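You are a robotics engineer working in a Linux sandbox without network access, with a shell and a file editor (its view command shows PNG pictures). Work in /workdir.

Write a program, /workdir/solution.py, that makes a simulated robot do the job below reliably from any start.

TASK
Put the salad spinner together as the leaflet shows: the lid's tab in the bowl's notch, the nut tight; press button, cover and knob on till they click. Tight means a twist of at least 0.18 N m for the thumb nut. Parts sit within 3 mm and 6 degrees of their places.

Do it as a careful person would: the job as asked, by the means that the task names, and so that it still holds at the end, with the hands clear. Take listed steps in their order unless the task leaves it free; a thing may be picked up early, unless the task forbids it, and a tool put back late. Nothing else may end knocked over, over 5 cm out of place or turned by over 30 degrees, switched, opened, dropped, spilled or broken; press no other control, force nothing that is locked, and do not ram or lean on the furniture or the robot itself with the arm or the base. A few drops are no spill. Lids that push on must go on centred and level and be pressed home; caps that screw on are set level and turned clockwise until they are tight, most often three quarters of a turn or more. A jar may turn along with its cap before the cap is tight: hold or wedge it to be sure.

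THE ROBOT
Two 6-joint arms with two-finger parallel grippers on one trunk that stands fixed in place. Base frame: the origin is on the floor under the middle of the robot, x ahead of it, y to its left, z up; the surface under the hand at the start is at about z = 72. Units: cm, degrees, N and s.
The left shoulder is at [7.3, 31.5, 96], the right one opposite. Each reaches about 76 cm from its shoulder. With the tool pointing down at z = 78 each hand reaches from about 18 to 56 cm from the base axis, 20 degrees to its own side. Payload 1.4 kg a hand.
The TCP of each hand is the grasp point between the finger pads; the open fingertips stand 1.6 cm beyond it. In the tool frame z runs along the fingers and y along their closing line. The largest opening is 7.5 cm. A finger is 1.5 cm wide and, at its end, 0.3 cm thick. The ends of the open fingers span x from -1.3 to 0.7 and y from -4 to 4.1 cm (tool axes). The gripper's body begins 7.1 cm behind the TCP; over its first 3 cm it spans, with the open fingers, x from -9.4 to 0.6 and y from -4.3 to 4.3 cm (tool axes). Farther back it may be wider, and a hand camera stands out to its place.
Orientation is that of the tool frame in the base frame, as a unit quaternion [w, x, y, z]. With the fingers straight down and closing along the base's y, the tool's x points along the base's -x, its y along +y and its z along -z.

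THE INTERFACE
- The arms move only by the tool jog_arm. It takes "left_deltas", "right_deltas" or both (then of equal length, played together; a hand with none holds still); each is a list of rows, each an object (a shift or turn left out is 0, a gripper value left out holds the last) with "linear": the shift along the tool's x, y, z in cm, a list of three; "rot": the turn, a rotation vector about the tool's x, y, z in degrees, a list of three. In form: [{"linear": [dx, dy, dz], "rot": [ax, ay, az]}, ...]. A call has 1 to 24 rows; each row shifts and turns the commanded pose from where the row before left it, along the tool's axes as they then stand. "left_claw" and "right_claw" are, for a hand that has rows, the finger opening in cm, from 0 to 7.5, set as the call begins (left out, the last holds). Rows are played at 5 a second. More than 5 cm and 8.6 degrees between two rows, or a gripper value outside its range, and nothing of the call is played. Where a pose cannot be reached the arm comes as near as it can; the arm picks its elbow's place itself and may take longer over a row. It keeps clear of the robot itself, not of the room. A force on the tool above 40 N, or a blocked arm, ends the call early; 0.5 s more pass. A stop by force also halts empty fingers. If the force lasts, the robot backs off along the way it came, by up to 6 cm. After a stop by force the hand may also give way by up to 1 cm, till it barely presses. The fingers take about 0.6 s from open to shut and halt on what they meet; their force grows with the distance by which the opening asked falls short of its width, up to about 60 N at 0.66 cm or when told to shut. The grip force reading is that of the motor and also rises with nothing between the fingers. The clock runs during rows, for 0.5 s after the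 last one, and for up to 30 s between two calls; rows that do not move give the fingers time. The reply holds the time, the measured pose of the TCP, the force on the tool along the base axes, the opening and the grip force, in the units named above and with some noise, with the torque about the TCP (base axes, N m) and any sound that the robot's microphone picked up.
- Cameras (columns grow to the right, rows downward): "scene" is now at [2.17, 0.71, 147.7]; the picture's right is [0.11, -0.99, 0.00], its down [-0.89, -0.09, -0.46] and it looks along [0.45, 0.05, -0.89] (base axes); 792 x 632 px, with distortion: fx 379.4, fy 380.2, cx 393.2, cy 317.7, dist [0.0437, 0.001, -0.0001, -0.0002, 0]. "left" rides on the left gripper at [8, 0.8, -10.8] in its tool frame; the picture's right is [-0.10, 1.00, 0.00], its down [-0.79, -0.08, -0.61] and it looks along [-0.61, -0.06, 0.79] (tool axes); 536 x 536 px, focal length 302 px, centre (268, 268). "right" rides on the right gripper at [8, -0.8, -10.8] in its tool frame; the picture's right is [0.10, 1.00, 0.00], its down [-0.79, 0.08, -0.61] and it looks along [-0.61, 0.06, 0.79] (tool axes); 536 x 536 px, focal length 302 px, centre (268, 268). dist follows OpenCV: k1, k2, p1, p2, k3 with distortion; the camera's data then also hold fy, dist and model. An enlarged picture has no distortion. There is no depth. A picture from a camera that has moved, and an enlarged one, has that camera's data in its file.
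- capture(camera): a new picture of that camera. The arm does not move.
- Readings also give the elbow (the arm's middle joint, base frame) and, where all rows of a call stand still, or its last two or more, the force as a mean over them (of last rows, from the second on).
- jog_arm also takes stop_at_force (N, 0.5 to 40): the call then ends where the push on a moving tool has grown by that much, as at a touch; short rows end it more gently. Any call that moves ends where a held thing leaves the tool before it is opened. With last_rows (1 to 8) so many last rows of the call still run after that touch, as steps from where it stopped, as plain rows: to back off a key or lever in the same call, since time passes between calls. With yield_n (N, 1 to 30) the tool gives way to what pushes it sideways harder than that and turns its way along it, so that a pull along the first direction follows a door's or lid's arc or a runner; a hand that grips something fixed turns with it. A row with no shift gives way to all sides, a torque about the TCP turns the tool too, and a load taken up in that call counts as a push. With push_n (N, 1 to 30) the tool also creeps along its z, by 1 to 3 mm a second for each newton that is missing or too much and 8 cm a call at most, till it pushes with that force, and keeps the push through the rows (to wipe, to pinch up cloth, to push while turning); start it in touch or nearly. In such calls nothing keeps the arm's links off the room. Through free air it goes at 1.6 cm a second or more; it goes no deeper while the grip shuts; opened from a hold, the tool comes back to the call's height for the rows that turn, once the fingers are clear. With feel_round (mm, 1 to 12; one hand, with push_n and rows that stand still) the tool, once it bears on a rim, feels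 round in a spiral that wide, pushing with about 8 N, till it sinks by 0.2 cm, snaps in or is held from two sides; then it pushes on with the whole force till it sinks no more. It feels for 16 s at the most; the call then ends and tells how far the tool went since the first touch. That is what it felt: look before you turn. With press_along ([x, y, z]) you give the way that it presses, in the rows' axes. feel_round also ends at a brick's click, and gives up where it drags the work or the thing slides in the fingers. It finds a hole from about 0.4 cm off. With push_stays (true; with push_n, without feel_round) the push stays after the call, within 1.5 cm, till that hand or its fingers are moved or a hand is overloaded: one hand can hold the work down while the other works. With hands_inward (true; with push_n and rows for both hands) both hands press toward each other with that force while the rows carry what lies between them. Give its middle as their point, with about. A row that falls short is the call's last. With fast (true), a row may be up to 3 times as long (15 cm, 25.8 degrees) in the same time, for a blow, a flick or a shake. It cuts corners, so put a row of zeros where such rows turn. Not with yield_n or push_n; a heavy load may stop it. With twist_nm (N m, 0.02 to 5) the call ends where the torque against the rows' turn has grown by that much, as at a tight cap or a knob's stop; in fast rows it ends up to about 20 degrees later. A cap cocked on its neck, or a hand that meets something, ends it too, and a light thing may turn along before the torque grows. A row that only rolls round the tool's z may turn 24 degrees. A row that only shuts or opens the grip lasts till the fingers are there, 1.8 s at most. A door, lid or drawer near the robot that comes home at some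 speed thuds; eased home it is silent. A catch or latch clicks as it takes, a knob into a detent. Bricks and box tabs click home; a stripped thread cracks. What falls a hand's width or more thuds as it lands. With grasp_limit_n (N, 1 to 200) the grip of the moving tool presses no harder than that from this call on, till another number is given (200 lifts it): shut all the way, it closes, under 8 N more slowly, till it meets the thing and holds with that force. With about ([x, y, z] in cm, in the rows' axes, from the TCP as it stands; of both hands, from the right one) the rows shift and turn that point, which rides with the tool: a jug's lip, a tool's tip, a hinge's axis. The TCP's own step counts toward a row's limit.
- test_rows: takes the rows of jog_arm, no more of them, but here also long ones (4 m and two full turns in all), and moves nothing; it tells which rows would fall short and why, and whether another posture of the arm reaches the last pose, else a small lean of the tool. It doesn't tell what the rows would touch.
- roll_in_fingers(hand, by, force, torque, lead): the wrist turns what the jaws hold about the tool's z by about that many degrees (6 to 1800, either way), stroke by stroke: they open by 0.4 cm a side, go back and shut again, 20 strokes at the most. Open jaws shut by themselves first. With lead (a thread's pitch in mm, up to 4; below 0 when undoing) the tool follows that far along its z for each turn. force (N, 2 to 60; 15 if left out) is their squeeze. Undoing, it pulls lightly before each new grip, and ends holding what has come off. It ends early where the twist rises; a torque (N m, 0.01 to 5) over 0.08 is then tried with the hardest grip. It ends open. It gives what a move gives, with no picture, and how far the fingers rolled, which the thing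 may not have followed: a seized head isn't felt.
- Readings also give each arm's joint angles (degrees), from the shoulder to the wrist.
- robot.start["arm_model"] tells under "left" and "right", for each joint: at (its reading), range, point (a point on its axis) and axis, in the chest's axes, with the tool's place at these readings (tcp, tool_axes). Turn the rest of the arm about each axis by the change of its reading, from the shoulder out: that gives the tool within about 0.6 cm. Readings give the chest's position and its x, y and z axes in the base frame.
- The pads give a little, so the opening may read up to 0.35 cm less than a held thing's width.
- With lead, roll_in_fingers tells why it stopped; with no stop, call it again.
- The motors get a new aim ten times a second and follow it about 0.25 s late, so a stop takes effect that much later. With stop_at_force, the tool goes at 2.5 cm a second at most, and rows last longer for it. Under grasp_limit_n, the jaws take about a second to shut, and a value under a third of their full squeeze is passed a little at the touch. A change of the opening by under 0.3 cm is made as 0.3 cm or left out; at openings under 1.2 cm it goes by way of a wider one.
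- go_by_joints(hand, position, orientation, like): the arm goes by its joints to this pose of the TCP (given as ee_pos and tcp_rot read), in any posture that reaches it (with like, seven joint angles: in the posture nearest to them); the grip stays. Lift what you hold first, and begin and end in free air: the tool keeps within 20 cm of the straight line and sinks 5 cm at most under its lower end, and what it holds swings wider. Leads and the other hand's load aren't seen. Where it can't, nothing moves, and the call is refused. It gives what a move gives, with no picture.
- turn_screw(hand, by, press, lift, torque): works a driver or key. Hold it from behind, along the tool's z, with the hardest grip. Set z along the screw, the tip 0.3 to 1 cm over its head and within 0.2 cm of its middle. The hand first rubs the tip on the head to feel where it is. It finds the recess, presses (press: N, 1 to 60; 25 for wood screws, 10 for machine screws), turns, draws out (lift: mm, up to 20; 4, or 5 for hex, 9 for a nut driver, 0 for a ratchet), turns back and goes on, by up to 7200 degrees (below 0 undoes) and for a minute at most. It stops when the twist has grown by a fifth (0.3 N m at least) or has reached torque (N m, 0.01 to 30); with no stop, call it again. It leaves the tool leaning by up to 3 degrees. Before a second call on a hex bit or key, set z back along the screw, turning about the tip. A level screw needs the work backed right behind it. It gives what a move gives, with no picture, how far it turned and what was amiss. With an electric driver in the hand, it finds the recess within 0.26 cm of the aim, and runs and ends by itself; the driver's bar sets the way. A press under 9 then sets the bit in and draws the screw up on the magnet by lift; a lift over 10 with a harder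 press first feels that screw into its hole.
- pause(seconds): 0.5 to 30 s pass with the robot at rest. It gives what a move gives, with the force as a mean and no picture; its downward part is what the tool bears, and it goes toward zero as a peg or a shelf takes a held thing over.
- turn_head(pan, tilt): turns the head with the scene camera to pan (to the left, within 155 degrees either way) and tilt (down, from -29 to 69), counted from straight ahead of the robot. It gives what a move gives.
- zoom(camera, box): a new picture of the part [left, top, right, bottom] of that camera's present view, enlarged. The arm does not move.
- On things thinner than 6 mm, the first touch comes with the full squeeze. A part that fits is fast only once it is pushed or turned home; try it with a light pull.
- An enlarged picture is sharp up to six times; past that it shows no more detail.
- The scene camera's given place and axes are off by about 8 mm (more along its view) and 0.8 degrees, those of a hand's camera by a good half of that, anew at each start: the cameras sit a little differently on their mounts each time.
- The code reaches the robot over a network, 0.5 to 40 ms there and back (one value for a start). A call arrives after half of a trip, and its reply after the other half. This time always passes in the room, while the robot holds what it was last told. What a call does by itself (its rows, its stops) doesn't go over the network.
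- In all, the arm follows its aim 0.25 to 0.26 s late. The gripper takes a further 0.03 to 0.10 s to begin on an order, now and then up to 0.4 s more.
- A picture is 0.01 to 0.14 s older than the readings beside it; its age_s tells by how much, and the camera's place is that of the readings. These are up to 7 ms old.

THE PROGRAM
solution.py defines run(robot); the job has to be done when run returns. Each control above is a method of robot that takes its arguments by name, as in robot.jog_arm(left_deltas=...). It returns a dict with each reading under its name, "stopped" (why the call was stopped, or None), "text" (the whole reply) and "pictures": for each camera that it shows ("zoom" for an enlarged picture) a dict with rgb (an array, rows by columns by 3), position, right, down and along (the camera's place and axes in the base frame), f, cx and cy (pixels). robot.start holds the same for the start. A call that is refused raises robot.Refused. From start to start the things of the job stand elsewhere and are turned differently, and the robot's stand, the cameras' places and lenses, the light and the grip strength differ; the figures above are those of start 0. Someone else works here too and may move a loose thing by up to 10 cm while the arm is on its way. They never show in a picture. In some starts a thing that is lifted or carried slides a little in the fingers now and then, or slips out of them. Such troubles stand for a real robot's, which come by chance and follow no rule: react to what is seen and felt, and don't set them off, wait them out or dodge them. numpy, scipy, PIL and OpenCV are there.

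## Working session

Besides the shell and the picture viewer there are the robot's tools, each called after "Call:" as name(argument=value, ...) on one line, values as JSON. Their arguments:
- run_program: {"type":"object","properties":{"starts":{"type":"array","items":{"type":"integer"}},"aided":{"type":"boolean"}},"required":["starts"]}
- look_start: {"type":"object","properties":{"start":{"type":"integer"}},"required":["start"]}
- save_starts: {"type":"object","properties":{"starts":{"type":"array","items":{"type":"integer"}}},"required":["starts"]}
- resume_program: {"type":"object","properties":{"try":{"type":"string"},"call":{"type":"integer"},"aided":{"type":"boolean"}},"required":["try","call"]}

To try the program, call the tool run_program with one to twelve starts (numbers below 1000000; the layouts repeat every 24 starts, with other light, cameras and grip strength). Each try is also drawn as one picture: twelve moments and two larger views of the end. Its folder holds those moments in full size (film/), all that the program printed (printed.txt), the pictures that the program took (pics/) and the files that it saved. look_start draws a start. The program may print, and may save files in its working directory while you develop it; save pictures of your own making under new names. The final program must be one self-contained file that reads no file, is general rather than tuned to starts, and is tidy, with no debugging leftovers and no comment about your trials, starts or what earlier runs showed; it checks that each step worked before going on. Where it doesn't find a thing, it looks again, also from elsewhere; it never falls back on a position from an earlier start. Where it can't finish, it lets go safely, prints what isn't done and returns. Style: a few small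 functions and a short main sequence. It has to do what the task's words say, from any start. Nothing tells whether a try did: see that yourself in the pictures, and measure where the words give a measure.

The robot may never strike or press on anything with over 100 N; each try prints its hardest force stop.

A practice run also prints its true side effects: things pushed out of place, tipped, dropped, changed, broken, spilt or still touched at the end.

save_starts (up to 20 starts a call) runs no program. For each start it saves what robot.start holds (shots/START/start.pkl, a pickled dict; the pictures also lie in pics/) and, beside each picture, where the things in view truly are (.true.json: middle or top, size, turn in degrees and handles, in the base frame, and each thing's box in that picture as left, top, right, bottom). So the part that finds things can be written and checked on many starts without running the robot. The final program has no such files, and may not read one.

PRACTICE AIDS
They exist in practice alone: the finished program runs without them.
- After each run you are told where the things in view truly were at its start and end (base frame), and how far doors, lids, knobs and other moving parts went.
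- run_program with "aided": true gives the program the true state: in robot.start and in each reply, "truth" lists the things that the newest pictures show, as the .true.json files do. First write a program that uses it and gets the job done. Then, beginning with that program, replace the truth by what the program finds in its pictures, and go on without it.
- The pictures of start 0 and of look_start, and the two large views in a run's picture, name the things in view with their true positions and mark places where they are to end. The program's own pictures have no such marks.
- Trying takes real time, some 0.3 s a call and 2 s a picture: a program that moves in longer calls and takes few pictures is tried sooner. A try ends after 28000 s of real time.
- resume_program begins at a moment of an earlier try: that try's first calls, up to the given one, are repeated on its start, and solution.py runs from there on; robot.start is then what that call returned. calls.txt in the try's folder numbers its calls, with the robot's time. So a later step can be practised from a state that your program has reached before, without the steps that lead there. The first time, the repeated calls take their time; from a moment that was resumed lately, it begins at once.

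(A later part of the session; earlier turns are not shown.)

```bash
cd /workdir && cat src/scene.py
```

```text
# ---------------------------------------------------------------- the scene

STAND = Shape(prism(oblong(50, 96), 74, 96, at=(-7, 0)))
TABLE_CORNERS = (28, 64, TABLE), (28, -64, TABLE), (80, 0, TABLE)
# Shares of matching edges: enough to look no further, and enough if nothing fits better.
SURE, LIKELY = 0.68, 0.6
# Till the nut holds it down, the crank tips by its own weight.
TIPPED = [rise(0.67 * share) @ turn(y=17 * share) for share in (0, 0.5, 1)]
# Once pressed on, these count as pieces of the lid's shape.
ON_LID = ('button', 'cover')


def astray(T, seat):
    """How far a pose is from a seat: across and up in cm, and its tilt."""
    offset = inv(seat) @ T
    return np.array([np.linalg.norm(offset[:2, 3]), abs(offset[2, 3]), tilt(offset)])


class Scene:
    """The robot and the parts, as far as they are known."""

    def __init__(self, robot):
        self.robot, self.head, self.facing = robot, None, None
        self.arms = [Arm(robot, side) for side in SIDE]
        self.parts = make_parts()
        self.bowl, self.lid, self.crank = self.parts['bowl'], self.parts['lid'], self.parts['crank']
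        self.bowl.placed = True
        dbg_begin(self)

    def others(self, part):
        return [other for other in self.parts.values() if other is not part and other.pose is not None]

    def blockers(self, part):
        """What may hide some of the part: not the clear bowl, nor what lies under it or is a piece of the lid."""
        def hides(other):
            under = other.big and part.big and part.placed
            if other is self.bowl or other.placed and (under or other.name in ON_LID):
                return False
            return np.linalg.norm((other.pose - part.pose)[:2, 3]) < other.shape.radius + part.shape.radius + 6

        near = [(other.shape, other.pose) for other in self.others(part) if hides(other)]
        return near + [arm.blocker() for arm in self.arms if not arm.parked]

    # ------------------------------------------------------------ finding things

    def floor(self, view, spot):
        """The height of what the view shows at a spot: the lid, or else the table."""
        if self.lid.placed:
            centre = self.lid.pose[:3, 3]
            if np.linalg.norm((view.seen_at(spot, centre[2] + 1) - centre)[:2]) < 10:
                return centre[2]
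        return TABLE + 0.4

    def viewpoints(self):
        """The scene camera, twice, and then the hand cameras over the table."""
        yield from (self.head, self.head)
        for arm in self.arms:
            for x, y, heading in ((34, 46, 30), (30, 30, 0), (34, 12, -30)):
                self.travel(arm, hand_pose((x, y * SIDE[arm.side], 98), heading * SIDE[arm.side], 0))
                yield arm
            self.park(arm)

    def spy(self, eye, part, floors, doubt):
        """The best fit of the part to the patches of its colour that this camera shows, as (score, pose)."""
        wide, best = eye.look(TABLE_CORNERS, 0), (0.0, None)
        for spot in blobs(wide, part, self.others(part))[:8]:
            view, floor = eye.look([spot], part.shape.radius + 4), self.floor(wide, spot)
            score, T = locate(view, part, spot, floors or (floor,), doubt)
            dbg('  find', part.name, spot, score, dbg_pose(T))
            dbg_view('find %s: %.2f' % (part.name, score), view, [(part.shape, T)])
            best = max(best, (score, grounded(view, part, T, floor)), key=first)
            if score > SURE:
                break
        return best

    def find(self, part, floors=None, doubt=(0.5, 15)):
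        """Look for the part on the whole table."""
        for eye in self.viewpoints():
            score, T = self.spy(eye, part, floors, doubt)
            if score > LIKELY:
                part.pose = T
                if eye is not self.head:
                    self.park(eye)
                return
        raise Failure('the %s is nowhere to be seen' % part.name)

    def refind(self, part):
        """Look for the part where it was last seen, and else everywhere."""
        view = self.head.look([part.middle()], part.shape.radius + 4)
        score, T = match(view, part, [part.pose], 2.0, (0.5, 8), self.blockers(part), False)
        dbg('  refind', part.name, score, dbg_pose(T))
        dbg_view('refind %s: %.2f' % (part.name, score), view, [(part.shape, T)])
        floor = part.points()[:, 2].min()
        if score > SURE:
            part.pose = grounded(view, part, T, floor if floor > 77 else TABLE + 0.4)
        else:
            self.find(part)

    def survey(self):
        """Find all parts; the three big ones, which lie flat on boards, tell how the scene camera is off."""
        for arm in self.arms:
            self.park(arm)
        self.head = Head(self.robot)
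        big = [self.parts[name] for name in ('basket', 'drive plate', 'lid')]
        for part in big:
            self.find(part, (71.5, 73, 74.5), (2, 10))
        eye, up = self.head.pose[:3, 3], unit(np.median([part.pose[:3, 2] for part in big], axis=0))
        level = pose(eye, rot(np.degrees(np.cross(up, UP)))) @ pose(-eye)
        boards = np.array([(level @ part.pose)[2, 3] for part in big]) - [0, 1.02, 1.12]
        for thing in big + [self.head]:
            thing.pose = rise(BOARD - np.median(boards)) @ level @ thing.pose
        self.find(self.bowl, (TABLE,), (0.15, 0.3))
        self.facing = yaw_of(self.bowl.pose)
        for part in sorted(self.parts.values(), key=lambda part: -part.shape.radius):
            if not part.big:
                self.find(part)

    # ------------------------------------------------------------ following the spinner

    def track(self):
        """Follow the spinner, by its uppermost big part, if it has been shifted or turned."""
        top = [part for part in self.parts.values() if part.big and part.placed][-1]
        doubt = (1, 1, 0.03, 0.3, 0.3, 4)
        for slack, sweep, blockers in ((1.0, 20, self.blockers(top)), (12.0, 90, ())):
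            guesses = [top.pose @ turn(z=a) for a in (range(-sweep, sweep + 1, 5) if top is self.lid else [0])]
            view = self.head.look(top.points(), slack + 1.5)
            score, T = match(view, top, guesses, slack, doubt, blockers, top is not self.lid)
            if abs(T[2, 3] - top.pose[2, 3]) > 0.4:
                level = pose(view.seen_at(T[:3, 3], top.pose[2, 3])) @ turn(z=yaw_of(T))
                score, T = fit(view, top.shape, level, blockers, (6, 3, 1.8), doubt)
            dbg('  track', top.name, score, twist(top.pose, top.twin(T, top.pose)))
            dbg_view('track %s: %.2f' % (top.name, score), view, [(top.shape, T)], self.blockers(top))
            if score > 0.5:
                return self.follow(view, top, T)

    def follow(self, view, top, T):
        """Move all that is put together along with its uppermost big part; only the lid turns the rest."""
        spin = wrap(yaw_of(inv(top.pose) @ T), top.period or 1)
        shift = pose([*T[:2, 3], 0]) @ turn(z=spin * (top is self.lid)) @ pose([*-top.pose[:2, 3], 0])
        for part in self.parts.values():
            if part.placed:
                part.pose = shift @ part.pose
        if top is not self.lid:
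            top.pose = top.pose @ turn(z=spin)
            self.bowl.pose = mark_turn(view, self.bowl.pose)
            dbg('  mark', dbg_pose(self.bowl.pose))
        if self.crank.placed:
            self.track_crank(view)

    def track_crank(self, view):
        """The crank may turn along with the nut, and it rises as the nut comes down."""
        hub = self.parts['large gear'].pose @ pose(self.crank.seat)
        guesses = [hub @ turn(z=a) @ T for a in range(0, 360, 10) for T in TIPPED]
        score, T = match(view, self.crank, guesses, 0.5, (0.2, 5), self.blockers(self.crank))
        dbg('  crank', score, dbg_pose(T), astray(T, hub))
        if score > 0.5:
            self.crank.pose = T if tilt(T) > 3 else hub @ turn(z=yaw_of(inv(hub) @ T))

    def register(self, arm, part, wide, again=True):
        """Take the hand's bearings from the lid, or close to the knob from the crank. Gives its view of the part."""
        mark = self.crank if part.name == 'knob' and not wide else self.lid
        view = arm.look(part.points(), 20 if wide else 3.5 if mark is self.lid else 5)
        shape, blockers = mark.shape, self.blockers(mark)
        score, T = fit(view, shape, mark.pose, blockers, (12, 6, 3, 1.5), (0.5, 2) if wide else (0.2, 0.25))
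        if wide or score < 0.5:
            guesses = [mark.pose @ turn(z=a) for a in ((0, -8, 8) if wide else (0,))]
            score, T = max([(score, T)] + search(view, shape, guesses, 2.5, None, blockers, doubt=(1, 3)), key=first)
            score, T = polish(view, shape, T, blockers, (0.5, 2))
        dbg('  lid', score, twist(mark.pose, T))
        if score < 0.48 and again and not wide:
            self.register(arm, part, True)
            return self.register(arm, part, False, False)
        if score < 0.4:
            dbg_view('lost lid: %.2f' % score, view, [(shape, T)], blockers)
            raise Mishap('the %s is out of sight' % mark.name)
        arm.pin(T, mark.pose)
        return view.moved(mark.pose @ inv(T))

    # ------------------------------------------------------------ moving about

    def travel(self, arm, target):
        """Up, in front of the leaflet, across and down. Small parts, which roll if they drop, are carried low."""
        points, others = hand_points(7.5), self.others(arm.load)
        slope, stride = (2, 7) if arm.load and not arm.load.big else (0, 25)
        if arm.load:
            points = np.r_[points, np.pad(apply(arm.held, arm.load.shape.points), ((0, 0), (0, 1)))]
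        things = np.array([[*part.middle()[:2], part.shape.radius, part.points()[:, 2].max()] for part in others]
                          + [[0, 0, 999, BOARD if others else 90]])

        def raised(T):
            hand = apply(T, points[:, :3])
            gaps = np.linalg.norm(hand[:, None, :2] - things[:, :2], axis=2) - things[:, 2] - points[:, 3:]
            tops = (things[:, 3] - slope * np.maximum(gaps - 5, 0)).max(1)
            return arm.within(rise(max(0, *tops + 3 + points[:, 3] / 2 - hand[:, 2])) @ T, -52)

        def drawn(T):
            return raised(pose([min(0, 67 - apply(T, points[:, :3])[:, 0].max()), 0, 0]) @ T)

        ends = np.clip(arm.joints(np.array([drawn(arm.pose), drawn(target)])), LOW, HIGH)
        across = [drawn(arm.place(q)) for q in np.linspace(*ends, 2 + int(np.ptp(ends, axis=0).max() / stride))]
        near = np.linalg.norm((target - arm.pose)[:2, 3]) < 3
        arm.go(*([] if near else [raised(arm.pose), *across, raised(target)]), target)

    def park(self, arm):
        arm.unpin()
        self.travel(arm, arm.place(np.array([50 * SIDE[arm.side], 0, 0, -10, 0, 0])))
        arm.parked = True

    def seats(self, part):
        """The poses in which the part may go on: gears in mesh, the crank pointing outward."""
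        def spin(name):
            return yaw_of(inv(self.bowl.pose) @ self.parts[name].pose)

        spins = np.arange(0.0, 360, 30 if part.name == 'drive plate' else part.period or 15)
        if part.name == 'large gear':
            spins -= wrap(spin('small gear'), 30) / 2
        if part is self.crank:
            spins -= 90 * round(spin('large gear') / 90)
        return [self.parts[part.mate].pose @ pose(part.seat) @ turn(z=a) for a in spins]

    def seat(self, part, like):
        return min(self.seats(part), key=lambda T: abs(yaw_of(inv(like) @ T)))

    def spots(self, part):
        return free_spots(self.head.look(TABLE_CORNERS, 0), part, self.others(part))

    def planner(self, part, goals):
        things = [(other.shape, other.pose, WALLS.get(other.name)) for other in self.others(part)]
        return Planner(self.arms, part, goals, things + [(STAND, np.eye(4), None)], self.head.pose[:3, 3])

    def plan(self, part):
        """The move that takes the part to its seat, or first to where it can be taken better."""
        planner = self.planner(part, self.seats(part))
        move = planner.direct(part.pose)
        if not part.big and (not move or move.cost > 3):
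            move = planner.detour(part.pose, self.spots(part), move.cost if move else planner.plenty + 25) or move
        if not move:
            raise Mishap('it is out of reach')
        dbg('  plan', part.name, move.arm.side, 'home' if move.home else 'to ' + dbg_pose(move.goal), 'cost', move.cost, 'q', move.arm.joints(part.pose @ move.grip), move.arm.joints(move.goal @ move.grip), 'grip', move.grip[:3, 3])
        return move


# ---------------------------------------------------------------- getting to know the arms

def find_lens(arm):
    """The hand camera's pose in the tool frame, from the fingers that it shows, as (score, pose)."""
    tips = fingertips(7.5)
    view = arm.look(apply(arm.pose, tips.points), 1.5)
    score, T = search(view, tips, [arm.pose], 1.5, doubt=(0.5, 0.3))[0]
    dbg('  lens', score, twist(np.eye(4), inv(arm.pose) @ T))
    dbg_view('lens: %.2f' % score, view, [(tips, T)])
    return score, inv(T) @ arm.pose @ arm.lens


def learn_from(bowl, arm):
    """Correct the arm's offsets from the bowl, if its camera shows that clearly."""
    view = arm.look(bowl.points(), 5)
    score, T = search(view, bowl.shape, [bowl.pose], 5, blockers=[arm.blocker()], doubt=(3, 8))[0]
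    score, T = polish(view, bowl.shape, T, [arm.blocker()], (2, 5))
    dbg('  bowl', score, dbg_pose(T))
    dbg_view('bowl: %.2f' % score, view, [(bowl.shape, T)], [arm.blocker()])
    if score > 0.5:
        arm.learn(T, bowl.pose)


def calibrate(scene, arm):
    """Look at the fingers and the bowl from three sides. Gives whether the bowl was seen, and stood still."""
    arm.offsets, arm.doubt, before = np.zeros(9), arm.DOUBT, scene.bowl.pose
    way = unit(np.r_[before[:2, 3] - [6, 30 * SIDE[arm.side]], 0])
    heading, best = np.degrees(np.arctan2(way[1], way[0])), (0, arm.lens)
    for back, height, lean, swing in ((10, 22, 10, 0), (4, 20, 25, 15), (2, 18, 35, -15)):
        scene.travel(arm, arm.within(hand_pose(before[:3, 3] + height * UP - back * way, heading + swing, lean), -35))
        best = max(best, find_lens(arm), key=first)
        arm.lens = best[1]
        learn_from(scene.bowl, arm)
    scene.park(arm)
    scene.track()
    return arm.offsets.any() and astray(scene.bowl.pose, before)[0] < 0.5
```

```bash
cd /workdir && cat src/job.py
```

```text
# ---------------------------------------------------------------- measuring with the hand at work

def sight(scene, arm, part, slack):
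    """Refine the pose of a loose part with the hand camera. Its twins are told apart only from afar."""
    view, blockers = arm.look(part.points(), slack + 0.5), scene.blockers(part)
    score, T = match(view, part, [part.pose], slack, (slack / 2, 8), blockers, slack > 1)
    dbg('  sight', part.name, score, dbg_pose(T), twist(part.pose, part.twin(T, part.pose)))
    dbg_view('sight %s: %.2f' % (part.name, score), view, [(part.shape, T)], blockers)
    if score < 0.5:
        raise Mishap('it is not where it was')
    before, part.pose = part.pose, part.twin(T, part.pose)
    if np.linalg.norm(twist(before, part.pose)[3:]) > 25:
        raise Mishap('it lies otherwise than it seemed')


def gauge(scene, arm, view, wide):
    """Measure how a small part sits in the fingers."""
    part = arm.load
    guess = part.pose = arm.pose @ arm.held
    blockers = scene.blockers(part)
    score, T = fit(view, part.shape, guess, blockers, (6, 3, 1.5), (0.05, 2))
    if wide or score < 0.85 * arm.clarity:
        guesses = [guess @ turn(z=a) for a in (range(-12, 13, 6) if part.period else [0])]
        score, T = max((score, T), match(view, part, guesses, 0.8, (0.4, 8), blockers, False), key=first)
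        arm.clarity = score if wide else max(score, 0.93 * arm.clarity)
    dbg('  held', score, twist(guess, part.twin(T, guess)), 'opening', arm.opening)
    dbg_view('load %s: %.2f' % (part.name, score), view, [(part.shape, T)], blockers, only=wide or score < 0.45)
    if score < 0.45:
        raise Mishap('it has slipped')
    part.pose = part.twin(T, guess)
    arm.held = inv(arm.pose) @ part.pose


def watch_big(scene, arm, wide):
    """Measure a big part in the hand with the scene camera."""
    part, guess = arm.load, arm.pose @ arm.held
    view, blockers = scene.head.look(apply(guess, part.shape.points), 1.5), [arm.blocker(0.5)]
    score, T = fit(view, part.shape, guess, blockers, (20, 12, 6, 3, 1.8), (0.5, 2))
    if wide or score < 0.85 * arm.clarity:
        score, T = max((score, T), match(view, part, [guess], 2.5, (1.0, 6), blockers, False), key=first)
        arm.clarity = score
    T = part.twin(T, guess)
    dbg('  watch', part.name, score, dbg_pose(T), twist(guess, T))
    dbg_view('watch %s: %.2f' % (part.name, score), view, [(part.shape, T)], blockers)
    if score < 0.4:
        raise Mishap('it has slipped')
    arm.pin(pose(guess[:3, 3]), pose(T[:3, 3]))
    arm.held = inv(arm.pose) @ T


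def watch_small(scene, arm, wide):
    """Measure the hand against the lid, and the part in the hand, in one picture."""
    part, crank = arm.load, scene.crank
    part.pose = arm.pose @ arm.held
    view = scene.register(arm, part, wide)
    if not wide:
        gauge(scene, arm, view, False)
    elif part.mate == crank.name:
        score, T = fit(view, crank.shape, crank.pose, scene.blockers(crank), (12, 6, 3, 1.5), (0.2, 3))
        dbg('  mate', score, twist(crank.pose, T))
        crank.pose = T if score > 0.45 else crank.pose
    dbg_view('held %s' % part.name, view, [(part.shape, arm.pose @ arm.held)] + scene.blockers(part)[:-1], [arm.blocker()])


def watch(scene, move, wide=False):
    """Where the held part is from its seat, in the arm's axes."""
    arm = move.arm
    if not move.gripping():
        raise Mishap('it has slipped out')
    (watch_big if arm.load.big else watch_small)(scene, arm, wide)
    arm.load.pose = arm.pose @ arm.held
    move.goal = scene.seat(arm.load, move.goal)
    return -arm.error(move.goal @ inv(arm.held), arm.held[:3, 3])


def inspect(scene, part, arm, seat):
    """Whether the part sits on its seat, as the scene camera shows a big one and the hand camera a small one."""
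    part.pose = seat
    view = scene.head.look(part.points(), 1.5) if part.big else scene.register(arm, part, False)
    places, blockers = [seat @ T for T in (TIPPED if part is scene.crank else [turn()])], scene.blockers(part)
    score, T = match(view, part, places, 1.0, (0.5, 5), blockers, part.big)
    part.pose = min(places, key=lambda place: astray(T, place)[2])
    dbg('  INSPECT', part.name, score, dbg_pose(T), astray(T, part.pose), 'yaw', wrap(yaw_of(inv(seat) @ T), part.period or 1))
    dbg_view('inspect %s: %.2f' % (part.name, score), view, [(part.shape, T)], blockers)
    dbg_truth(part.name)
    limits = (0.6, 0.15, 0.8) if part.big else (0.3, 0.25, 8)
    part.placed = bool(score > 0.4 and np.all(astray(T, part.pose) < limits))
    if not part.placed:
        part.pose = T
    elif part.name in ('small gear', 'large gear'):
        part.pose = part.pose @ turn(z=wrap(yaw_of(inv(part.pose) @ T), part.period))
    return part.placed


# ---------------------------------------------------------------- taking and setting down

def take(scene, part, move):
    """Come down on the part, looking again at each stage, grip it and lift it."""
    arm = move.arm
    arm.grip(7.5)
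    scene.travel(arm, rise(6) @ part.pose @ move.grip)
    sight(scene, arm, part, 2.5)
    arm.grip(move.width + 1.8)
    arm.go(rise(2.5) @ part.pose @ move.grip)
    sight(scene, arm, part, 0.8)
    arm.settle(rise(2.0) @ part.pose @ move.grip, [0.2, 0.15, 0.5, 2, 2, 2], tries=3)
    arm.slide(rise(0.3) @ part.pose @ move.grip)
    sight(scene, arm, part, 0.4)
    arm.settle(part.pose @ move.grip, [0.15, 0.12, 0.1, 2.5, 2.5, 2.5], tries=4)
    dbg('  at grip', arm.error(part.pose @ move.grip))
    arm.relax()
    arm.grip(0)
    dbg('  gripped', arm.opening, 'want', move.width, arm.error(part.pose @ move.grip))
    if not move.gripping():
        part.shun_width(move.width)
        raise Mishap('the fingers missed it')
    arm.move, arm.load, arm.held, arm.clicked, move.start = move, part, inv(arm.pose) @ part.pose, False, part.pose
    (arm.go if move.start[2, 3] < 78 else arm.slide)(rise(4) @ arm.pose)
    if not part.big:
        gauge(scene, arm, arm.look(apply(arm.pose @ arm.held, part.shape.points), 1.1), True)


def lay(scene, arm, goal):
    """Set the held part down on the table."""
    scene.travel(arm, rise(2.5) @ goal @ inv(arm.held))
    arm.touch_down(rise(-2.5) @ goal @ inv(arm.held))
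    arm.load.pose = arm.pose @ arm.held
    dbg('  laid', dbg_pose(arm.load.pose), 'lowest', arm.load.points()[:, 2].min())
    arm.let_go(1.2)


def put_back(scene, arm):
    """Set down what the hand holds, unless that has slipped out or is fast on the spinner."""
    part, move = arm.load, arm.move
    # Fingers that have just lost a part may be closing on the shaft under it.
    arm.grip(0)
    offset = astray(arm.pose @ arm.held, move.goal)
    part.fast = arm.clicked or part.name == 'nut' and np.all(offset < (0.4, 0.3, 10))
    if part.fast or not move.gripping():
        return arm.let_go(1.2)
    if offset[0] < 1.5:
        arm.slide(rise(4) @ arm.pose, free=False)
    arm.unpin()
    lay(scene, arm, move.start if move.start[2, 3] < 78 else resting(part, turn(), *scene.spots(part)[0][:2], BOARD))


def clear_hands(scene):
    """Empty both hands and park them."""
    for arm in scene.arms * 3:
        try:
            if arm.load and arm.shut:
                put_back(scene, arm)
            elif arm.load or arm.shut:
                arm.let_go(1.2)
            if not arm.parked:
                scene.park(arm)
        except Mishap as mishap:
            print('While clearing the hands:', mishap)
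            dbg('  MISHAP clearing', str(mishap))


# ---------------------------------------------------------------- putting a part on

CLICKING = ('button', 'cover', 'knob')
# Where to aim next if a part does not go on: cm inward, cm aside, and the turn as a multiple of its play.
AIMS = [(0, 0, 0), (0.06, 0, 0), (0.03, 0.04, 1), (0.03, -0.04, -1), (0.15, 0, 2), (-0.06, 0, -2), (0.06, 0.08, 0),
        (0.06, -0.08, 0), (0.25, 0, 3), (0, 0, -3)]


def over(move, height, outward=0.0, aside=0.0, spin=0.0):
    """The tool pose that holds the part over its seat, with the elbow as it will be at the seat."""
    arm, point = move.arm, move.arm.held[:3, 3]
    q = np.clip(arm.joints(move.goal @ turn(z=spin) @ inv(arm.held)), STEADY, HIGH)
    T = arm.place(arm.lifted(q, point, height))
    return pose(move.goal[:3, 3] + rot([0, 0, q[0]]) @ [outward, aside, height] - apply(T, point)) @ T


def align(scene, move, height, tolerance, inward, aside, spin):
    """Hold the part where the shoulder's arc will bring it down on its place. Gives how far it is over the height."""
    arm, part, point = move.arm, move.arm.load, move.arm.held[:3, 3]
    # A hand that leans outward slides outward as it bears down, so it starts a little inward.
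    lean = np.clip((arm.pose[:3, 2] @ arm.radial())[0] / 0.3, 0, 1)
    slant, play = 1.2 if part.shape.radius > 4 else 2.5, np.clip(2 * part.play, 0.6, 1.2) if part.period else 8
    limits = np.array([max(tolerance, 0.08 * lean), tolerance, max(tolerance, 0.2), slant, slant, play])
    arm.slide(over(move, height + 0.55, spin=spin), point, free=False)
    slope = np.divide(*arm.jacobian(point)[[0, 2], 1])
    for step in range(10):
        watch(scene, move)
        target = over(move, height + 0.35, 0.35 * slope - 0.04 * lean - inward, aside, spin)
        miss = arm.error(target, point)
        miss[0] -= slope * miss[2]
        dbg('  align', -miss)
        off = np.abs(miss) > 1.3 * limits
        # Only the jerky joints can take out a tilt, so the position must give way for that.
        leeway = 0.25 if step < 6 and off[3:5].any() else 0
        if not off.any() or not arm.nudge(target, np.maximum(limits, leeway), point):
            break
    if np.linalg.norm(miss[:2]) > tolerance + 0.6:
        raise Mishap('the hand cannot hold it over its place')
    return 0.35 - miss[2]


def sink(scene, move, height):
    """Lower the part to this height over its seat, if it goes easily. Gives where it then is."""
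    arm, point = move.arm, move.arm.held[:3, 3]
    for _ in range(4):
        outward, _, excess = -arm.error(over(move, height), point)[:3]
        if excess > 0.1 and move.gripping():
            # A part that is held up slides outward; once past its place, it is eased off and drawn back.
            way = (0.05, -outward) if outward > 0.25 else (-min(excess + 0.1, 1), 0)
            arm.step(arm.lifted(arm.q, point, *way) - arm.q, free=False)
    return watch(scene, move)


def enter(scene, move, height, tolerance):
    """Sink the part well past the height where it meets its mate."""
    arm, past, shim = move.arm, max(height - 0.75, move.arm.load.drop), move.arm.shim
    for inward, aside, spin in AIMS:
        gap = align(scene, move, height, tolerance, inward, aside, spin * arm.load.play)
        arm.peck(gap, gap + min(0.4, height - past), arm.held[:3, 3])
        after = sink(scene, move, past)
        if past + 0.2 <= after[2] < height - 0.3:
            after = sink(scene, move, past)
        dbg('  PECK', arm.load.name, height, 'to', after)
        if after[2] < past + 0.2 and np.linalg.norm(after[:2]) < tolerance + 0.35:
            return
        if abs(yaw_of(arm.shim @ inv(shim))) > 8:
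            raise Mishap('it drags the spinner round')
    raise Mishap('it would not go on')


def press(arm):
    """Bear down on the held part, harder and harder, till it clicks."""
    rest = arm.q
    for force in range(3, 31, 3):
        if not arm.clicked:
            arm.send(arm.bearing(rest, force, arm.held[:3, 3]))
            dbg('  press', force, DBG['moves'][-1]['ft_force'], DBG['moves'][-1]['moment'], 'dq', arm.q - rest)
    arm.send(arm.bearing(rest, 2, arm.held[:3, 3]))
    if not arm.clicked:
        raise Mishap('it did not click')


def put(scene, part, move):
    """Bring the held part down on its seat, let go, and see that it sits right."""
    arm, height = move.arm, part.gates[0][0]
    scene.travel(arm, over(move, height + 1.5))
    watch(scene, move, wide=True)
    arm.settle(over(move, height + 1.2), (0.3, 0.3, 0.4, 0.6, 0.6, 0.6), arm.held[:3, 3], 3)
    for gate in part.gates:
        enter(scene, move, *gate)
    sink(scene, move, part.drop - 0.3)
    dbg('  down', -arm.error(move.goal @ inv(arm.held), arm.held[:3, 3]))
    dbg_checkpoint(scene, 'down ' + part.name, move)
    if part.name in CLICKING:
        press(arm)
    part.fast = arm.clicked or part.name == 'nut'
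    arm.let_go(0.4 if part.name == 'basket' else 1.0)
    if part.big:
        scene.park(arm)
    if not inspect(scene, part, arm, move.goal):
        raise Mishap('it does not sit right')


def recheck(scene, part):
    """Whether a part that has come to lie at its seat is on after all."""
    seat, arm = scene.seat(part, part.pose), scene.arms[int(scene.bowl.pose[1, 3] < 0)]
    if np.any(astray(part.pose, seat) > (1.2, 1.5, 25)) or part.name in CLICKING and not part.fast:
        return False
    if part.fast:
        part.pose, part.placed = seat, True
        return True
    if not part.big:
        scene.travel(arm, hand_pose(scene.lid.pose[:3, 3] + (-2, 0, 10), -35 * SIDE[arm.side], 35))
        scene.register(arm, part, True)
    return inspect(scene, part, arm, seat)


def better_stand(scene):
    """A pose for the spinner, if it has come far round or the hands would hardly reach the cover's seat."""
    lid, cover = scene.lid, scene.parts['cover']

    def effort(T):
        hands = T @ pose(cover.seat) @ cover.grips[0]
        return 0 if cover.placed else min(awkwardness(arm, hands).min() for arm in scene.arms)

    goals = [(pose(lid.pose[:3, 3] - (back, 0, 0)) @ turn(z=scene.facing + a), back / 2 + abs(a) / 25)
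             for back in (0, 2, 4) for a in range(-15, 16, 5)]
    goal = min(goals, key=lambda item: effort(item[0]) + item[1])[0]
    needed = effort(lid.pose) > max(3.2, effort(goal) + 1) or abs(wrap(yaw_of(lid.pose) - scene.facing)) > 22
    dbg('  swivel', needed, effort(lid.pose), effort(goal), dbg_pose(goal))
    return goal if needed else None


def swivel(scene, goal):
    """Slide the spinner to this pose by the boss on its lid. Gives whether a hand could get at that."""
    lid, planner = scene.lid, scene.planner(scene.lid, [goal])
    planner.ranks = np.where(planner.widths > 2, 0, np.inf)
    move = planner.direct(lid.pose)
    if not move:
        return False
    arm, way = move.arm, twist(lid.pose, goal)
    dbg('  swivel', arm.side, move.cost, move.grip[:3, 3], arm.joints(lid.pose @ move.grip))
    arm.grip(move.width + 1.8)
    scene.travel(arm, rise(6) @ lid.pose @ move.grip)
    for height in (2.5, 0.3):
        scene.register(arm, lid, True)
        arm.slide(rise(height) @ lid.pose @ move.grip)
    scene.register(arm, lid, True)
    arm.settle(lid.pose @ move.grip, [0.15, 0.12, 0.15, 2.5, 2.5, 2.5], tries=4)
    arm.relax()
    arm.grip(0)
    dbg('  gripped', arm.opening, 'want', move.width, arm.error(lid.pose @ move.grip))
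    if move.gripping():
        path = arm.joints(np.array([nudged(arm.pose, way * share, lid.pose[:3, 3]) for share in np.linspace(0, 1, 9)]))
        for q in path[1:]:
            arm.send(arm.bearing(q, 3, TIP, path[-1] - path[0]))
            dbg('  slid', arm.q - q, DBG['moves'][-1]['ft_force'])
    arm.let_go(1.2)
    return True


def mount(scene, part):
    """One go at getting the part onto its seat. Gives whether it is on."""
    scene.refind(part)
    stand = better_stand(scene) if scene.lid.placed else None
    if stand is not None and swivel(scene, stand) or recheck(scene, part):
        return part.placed
    clear_hands(scene)
    move = scene.plan(part)
    try:
        take(scene, part, move)
        dbg_checkpoint(scene, 'held ' + part.name, move)
        if move.home:
            put(scene, part, move)
        else:
            lay(scene, move.arm, move.goal)
    except Mishap:
        part.shun(move.grip)
        raise
    return part.placed


# ---------------------------------------------------------------- tightening the nut

# The reading of the torque includes up to 0.2 N m of the joints' friction.
TIGHT = 0.42


def see_nut(scene, arm, nut, view):
    """Find the nut on the axle, and take the hand's bearings from it. Gives how far it has still to go down."""
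    score, T = match(view, nut, [nut.pose], 1.0, (0.5, 0.5), [arm.blocker()])
    dbg('  nut', score, (T - nut.pose)[:3, 3], 'height', T[2, 3] - scene.seats(nut)[0][2, 3] + THREAD)
    dbg_view('nut: %.2f' % score, view, [(nut.shape, T)], [arm.blocker()])
    if score < 0.5:
        raise Mishap('it is out of sight')
    nut.pose = pose([*nut.pose[:2, 3], T[2, 3]])
    arm.pin(pose(T[:3, 3]), nut.pose)
    return T[2, 3] - scene.seats(nut)[0][2, 3] + THREAD


def stroke(scene, arm, helper, nut):
    """Turn the open hand back, grip the nut and turn it. Gives whether it got tight."""
    path = arm.arc(apply(nut.pose, 0.85 * UP))
    arm.go(*map(arm.place, path[:np.abs(path - arm.q)[:, 5].argmin() + 1:9][::-1]))
    see_nut(scene, arm, nut, arm.look(nut.points(), 1.5))
    path = arm.arc(apply(nut.pose, 0.85 * UP))
    arm.settle(arm.place(path[0]), (0.2, 0.12, 0.2, 3, 3, 3), TIP, 4)
    arm.relax()
    dbg('     at', len(path), arm.error(arm.place(path[0]), TIP)[:3], 'shim', apply(arm.shim, nut.pose[:3, 3]) - nut.pose[:3, 3])
    if np.abs(arm.error(arm.place(path[0]), TIP)[:3]).max() > 0.35:
        return False
    arm.grip(0, 200)
    tight = 2.2 < arm.opening < 2.62 and arm.screw(path, TIGHT, helper)
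    dbg_truth('nut', 'bowl', 'crank arm')
    arm.relax()
    arm.grip(4.2)
    return tight


def hold_down(scene, arm):
    """Bear on the lid with the shut fingers, clear of the button, so that the bowl stays where it is."""
    spot = hand_pose(apply(scene.lid.pose, (-7.2, -3.2, 0)), -75, 55) @ pose(-TIP)
    arm.grip(0)
    scene.travel(arm, rise(6) @ spot)
    scene.register(arm, scene.lid, True)
    arm.slide(rise(1.2) @ spot, TIP)
    arm.touch_down(rise(-1.5) @ spot)
    rest = arm.q
    dbg('  touched', arm.error(spot, TIP))
    for force in (5, 10, 15):
        arm.send(arm.bearing(rest, force, TIP))
        dbg('  hold', force, DBG['moves'][-1]['ft_force'], arm.error(spot, TIP))


def tighten(scene, nut):
    """Turn the nut till the twist stops it; at the next go, see that it is down. Gives whether it is."""
    helper, arm = scene.arms
    if not nut.tight:
        hold_down(scene, helper)
    path = arm.arc(apply(nut.pose, 3.5 * UP))
    arm.grip(4.2)
    scene.travel(arm, arm.place(path[len(path) // 2]))
    scene.register(arm, nut, True)
    height = see_nut(scene, arm, nut, scene.register(arm, nut, False))
    if nut.tight:
        nut.tight = height < 0.15
        return nut.tight
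    arm.slide(rise(-2.65) @ arm.pose, TIP)
    nut.tight = any(stroke(scene, arm, helper, nut) for _ in range(40))
    return False


# ---------------------------------------------------------------- the job

def persist(scene, step, thing):
    """Repeat a step till it is done, with the hands cleared after each go."""
    for _ in range(10):
        done = False
        try:
            scene.track()
            done = step(scene, thing)
        except Mishap as mishap:
            print('The %s: %s. Trying again.' % (thing.name, mishap))
            dbg('  MISHAP', thing.name, str(mishap))
        clear_hands(scene)
        if done:
            return
    raise Failure('no way was found to %s the %s' % (step.__name__, thing.name))


def assemble(scene):
    for part in scene.parts.values():
        if not part.placed:
            persist(scene, mount, part)
            dbg_checkpoint(scene, part.name)
        if part.name in ON_LID:
            scene.lid.shape = Shape(*scene.lid.shape.lofts, *[piece + part.seat for piece in part.shape.lofts])
        if part.name == 'nut' and not part.tight:
            persist(scene, tighten, part)
            dbg_checkpoint(scene, 'tight')


def report(scene):
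    left = [part.name for part in scene.parts.values() if not part.placed]
    if not scene.parts['nut'].tight:
        left.append('tightening the nut')
    print('Not done: ' + ', '.join(left) if left else 'The spinner is together.')


def run(robot):
    scene = Scene(robot)
    try:
        scene.survey()
        for arm in scene.arms:
            persist(scene, calibrate, arm)
        dbg_checkpoint(scene, 'survey')
        assemble(scene)
    except (Failure, Mishap, robot.Refused) as trouble:
        print('Stopped:', trouble)
        dbg('  STOPPED', str(trouble))
        clear_hands(scene)
    report(scene)
```

```bash
cd /workdir && cat src/survey.py && cat an67.py && cat ed.py sm.sh lg.sh
```

```text
# ---------------------------------------------------------------- finding the parts

def likeness(view, colour):
    """Which pixels of the view have this colour."""
    hsv = cv2.cvtColor(view.smooth / 255, cv2.COLOR_RGB2HSV) * [0.5, 255, 1]
    hsv[..., 0] = (hsv[..., 0] + 20) % 180 - 20
    hsv[..., 2] /= np.median(hsv[..., 2])
    if colour == 'black':
        hsv[..., 1] *= np.minimum(2 * hsv[..., 2], 1)
    if colour in ('yellow', 'orange'):
        # Only their strength tells these from wood, so a pale picture is strengthened.
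        hsv[..., 1] *= 100 / np.clip(np.percentile(hsv[..., 1], 80), 80, 100)
    low, high = np.transpose(COLOURS[colour])
    return ((hsv > low) & (hsv < high)).all(2)


def silhouette(view, shape, T):
    mask = np.zeros(view.rgb.shape[:2], np.uint8)
    for corners in np.clip(view.project(apply(T, shape.triangles))[0], -3000, 3000).round().astype(np.int32):
        cv2.fillConvexPoly(mask, corners, 1)
    return mask


def blobs(view, part, known):
    """Places on the table with a patch of the part's colour and size, likeliest first."""
    if part.name == 'bowl':
        guesses = [pose([x, y, TABLE]) for x in (40, 52, 64) for y in range(-48, 49, 12)]
        fits = search(view, part.shape, guesses, 7, keep=8, doubt=(1.0, 0.5))
        return [view.seen_at(apply(T, part.shape.middle), TABLE + part.shape.middle[2]) for _, T in fits]
    if part.colour == 'white':
        mask = view.smooth.min(2) / np.median(view.smooth.max(2))
    else:
        mask = likeness(view, part.colour).astype(np.float32)
    for other in known:
        if other.colour == part.colour:
            mask[cv2.dilate(silhouette(view, other.shape, other.pose), np.ones((5, 5))) > 0] = np.median(mask)
    core, around, height = part.blob
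    x, y = np.mgrid[15:90:0.3, -78:78:0.3]
    grid = np.dstack([x, y, np.full_like(x, TABLE + height)])
    uv = view.project(grid)[0].astype(np.float32)
    plan = cv2.GaussianBlur(cv2.remap(mask, uv[..., 0], uv[..., 1], cv2.INTER_LINEAR), (0, 0), core / 0.6)
    ring = [np.roll(plan, shift, (0, 1)) for shift in circle(around / 0.3, 12).round().astype(int)]
    response = (plan - np.sort(ring, axis=0)[-3]) * (x > 23) * (x < (78 if part.big else 71))
    peaks = (response >= cv2.dilate(response, np.ones((int(around * 4) | 1,) * 2))) & (response > 0.08)
    return grid[peaks][np.argsort(-response[peaks])]


def resting(part, attitude, x, y, floor):
    """The part's pose, so turned, with its middle over (x, y) and its lowest point on the floor."""
    points, middle = apply(attitude, part.shape.points), apply(attitude, part.shape.middle)
    return pose([x - middle[0], y - middle[1], floor - points[:, 2].min()]) @ attitude


def grounded(view, part, T, floor):
    """A small part's distance is told better by the table under it than by its size."""
    ray = unit(apply(T, part.shape.middle) - view.eye)
    return T if part.big else pose(ray * (floor - apply(T, part.shape.points)[:, 2].min()) / ray[2]) @ T


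def overlap(view, part, T, liking, blockers):
    """How well the part's colour fills its silhouette and ends with it; 1 where colour tells nothing."""
    if part.big or part.colour == 'white':
        return 1.0
    inside = silhouette(view, part.shape, T)
    width = int(0.25 * view.f / view.project(T[:3, 3])[1]) + 2
    around = cv2.dilate(inside, np.ones((2 * width + 1,) * 2)) > 0
    for body, place in blockers:
        if isinstance(body, Hand):
            around &= silhouette(view, body, place) == 0
    inside, liking = (inside > 0) & around, liking & around
    return min(1.0, 0.25 + (inside & liking).sum() / max(1, (inside | liking).sum()))


def polish(view, shape, T, blockers, doubt):
    """Fit afresh from poses close by, since edges that lie close together are easily mistaken."""
    best = fit(view, shape, T, blockers, (3, 1.8), doubt)
    for _ in range(3):
        score, T = best
        pivot = apply(T, shape.middle)
        depth = view.project(pivot)[1]
        size = min(0.03 * shape.radius + 0.04, 8 * depth / view.f)
        ray = unit(pivot - view.eye) * min(depth / shape.radius, 3 * doubt[0] / size)
        axes = np.array([*view.camera[:3, :2].T, ray])
        shifts = np.r_[axes, -axes, 2 * axes[2:], -2 * axes[2:]] * size
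        turns = np.r_[axes[:2], -axes[:2]] * min(np.degrees(1.5 * size / shape.radius), doubt[len(doubt) // 2])
        for step in np.r_[np.c_[shifts, 0 * shifts], np.c_[0 * turns, turns]]:
            best = max(best, fit(view, shape, nudged(T, step, pivot), blockers, (4, 2.5, 1.8), doubt, 400), key=first)
        if best[0] < score + 0.02:
            break
    return best


def match(view, part, guesses, slack, doubt, blockers=(), twins=True):
    """The best fit near any of the guesses, as (score, pose); edges and colour both count."""
    liking = None if part.big else likeness(view, part.colour)
    fits = search(view, part.shape, guesses, slack, liking, blockers, 5 if part.big else 10, doubt)
    if not fits:
        return 0.0, guesses[0]
    T = max(fits, key=lambda item: item[0] * overlap(view, part, item[1], liking, blockers) * part.odds(item[1]))[1]
    if part.name == 'bowl':
        T = mark_turn(view, T)
    score, T = polish(view, part.shape, T, blockers, doubt)
    if twins and part.name in TWINS:
        twins = [T @ turn(z=a) for a in TWINS[part.name]]
        score, T = max((fit(view, part.shape, P, blockers, (6, 3, 1.8), doubt, 1500) for P in twins), key=first)
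    return score * max(overlap(view, part, T, liking, blockers), 0.8), T


def mark_turn(view, T):
    """Turn the bowl's pose so that its mark lies on the green triangle under the notch, if that shows."""
    x, z = np.mgrid[-1.4:1.41:0.1, 6.5:8.6:0.25].reshape(2, -1)
    inside = np.clip(((z - 7.1) * 0.9 / 1.75 - abs(x)) / 0.3 + 0.5, 0, 1)
    spins, lifts = np.mgrid[-180:180:0.2, -0.75:0.8:0.25].reshape(2, -1, 1)
    angles = np.radians(spins) + x / 9.6
    points = apply(T, np.dstack([9.6 * np.sin(angles), -9.6 * np.cos(angles), z + lifts]))
    uv = view.project(points)[0].astype(np.float32)
    green = cv2.remap(likeness(view, 'green').astype(np.float32), uv[..., 0], uv[..., 1], cv2.INTER_LINEAR)
    response = green @ (inside / inside.sum() - 1.5 * (1 - inside) / (1 - inside).sum())
    return T @ turn(z=spins[response.argmax(), 0]) if response.max() > 0.55 else T


def locate(view, part, spot, floors, doubt):
    """Fit the part, however it lies on one of the floors, to the patch of colour at the spot."""
    guesses = []
    for floor in floors:
        for attitude in part.attitudes():
            level = apply(resting(part, attitude, 0, 0, floor), part.shape.middle)[2]
            guesses.append(resting(part, attitude, *view.seen_at(spot, level)[:2], floor))
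    return match(view, part, guesses, min(4.0, 0.8 + 0.7 * part.shape.radius), doubt)
from dev import *
parts=make_parts(); part=parts['crank']
recs,get=load_run('063_start156')
view,r=get(648); spot=np.array([44.1,-46.2,73.2])
def G(attitude):
    level = apply(resting(part, attitude, 0, 0, 72.4), part.shape.middle)[2]
    return resting(part, attitude, *view.seen_at(spot, level)[:2], 72.4)
best=(0,None)
for spin in (90,97,83):
  for a in range(-40,20,5):
    g=G(turn(z=a)@turn(y=90)@turn(z=spin))
    s,T=search(view,part.shape,[g],3.7,likeness(view,'white'),(),1,(0.5,15))[0]; s2,T2=polish(view,part.shape,T,(),(0.5,15)); print(spin,a,dp(g),'%.2f'%s,dp(T),'%.2f'%s2,dp(T2))
    best=max(best,(s2,T2),key=first)
T=best[1]; print(T[:3,:3])
cv2.imwrite('v/a.png',draw(view,[(part.shape,T)],k=1.5)[300:700,350:850])
def edit(p,*pairs):
    p='/workdir/src/'+p+'.py'; s=open(p).read()
    for a,b in pairs:
        assert s.count(a)==1,(a,s.count(a))
        s=s.replace(a,b)
    open(p,'w').write(s)
#!/bin/bash
# sm.sh RUN : one line per start
for d in /workdir/runs/$1_start*; do
echo "$(basename $d): $(awk '/PECK/{n[$4]++} /== checkpoint/&&$5!="held"&&$5!="down"{printf "%s:%d(%d) ",substr($5,1,5),$1-p,n[$5]; p=$1} /MISHAP|STOPPED|Traceback|REFUSED/{printf "!%d ",$1}' $d/log.txt)"
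done
#!/bin/bash
# lg.sh RUN [from] [to] : condensed log
awk -v a=${2:-0} -v b=${3:-99999} '$1>=a && $1<=b' /workdir/runs/$1*/log.txt | grep -v "  step\|  lid \|  held \|    peck\|  watch " | cut -c1-${W:-170}
```

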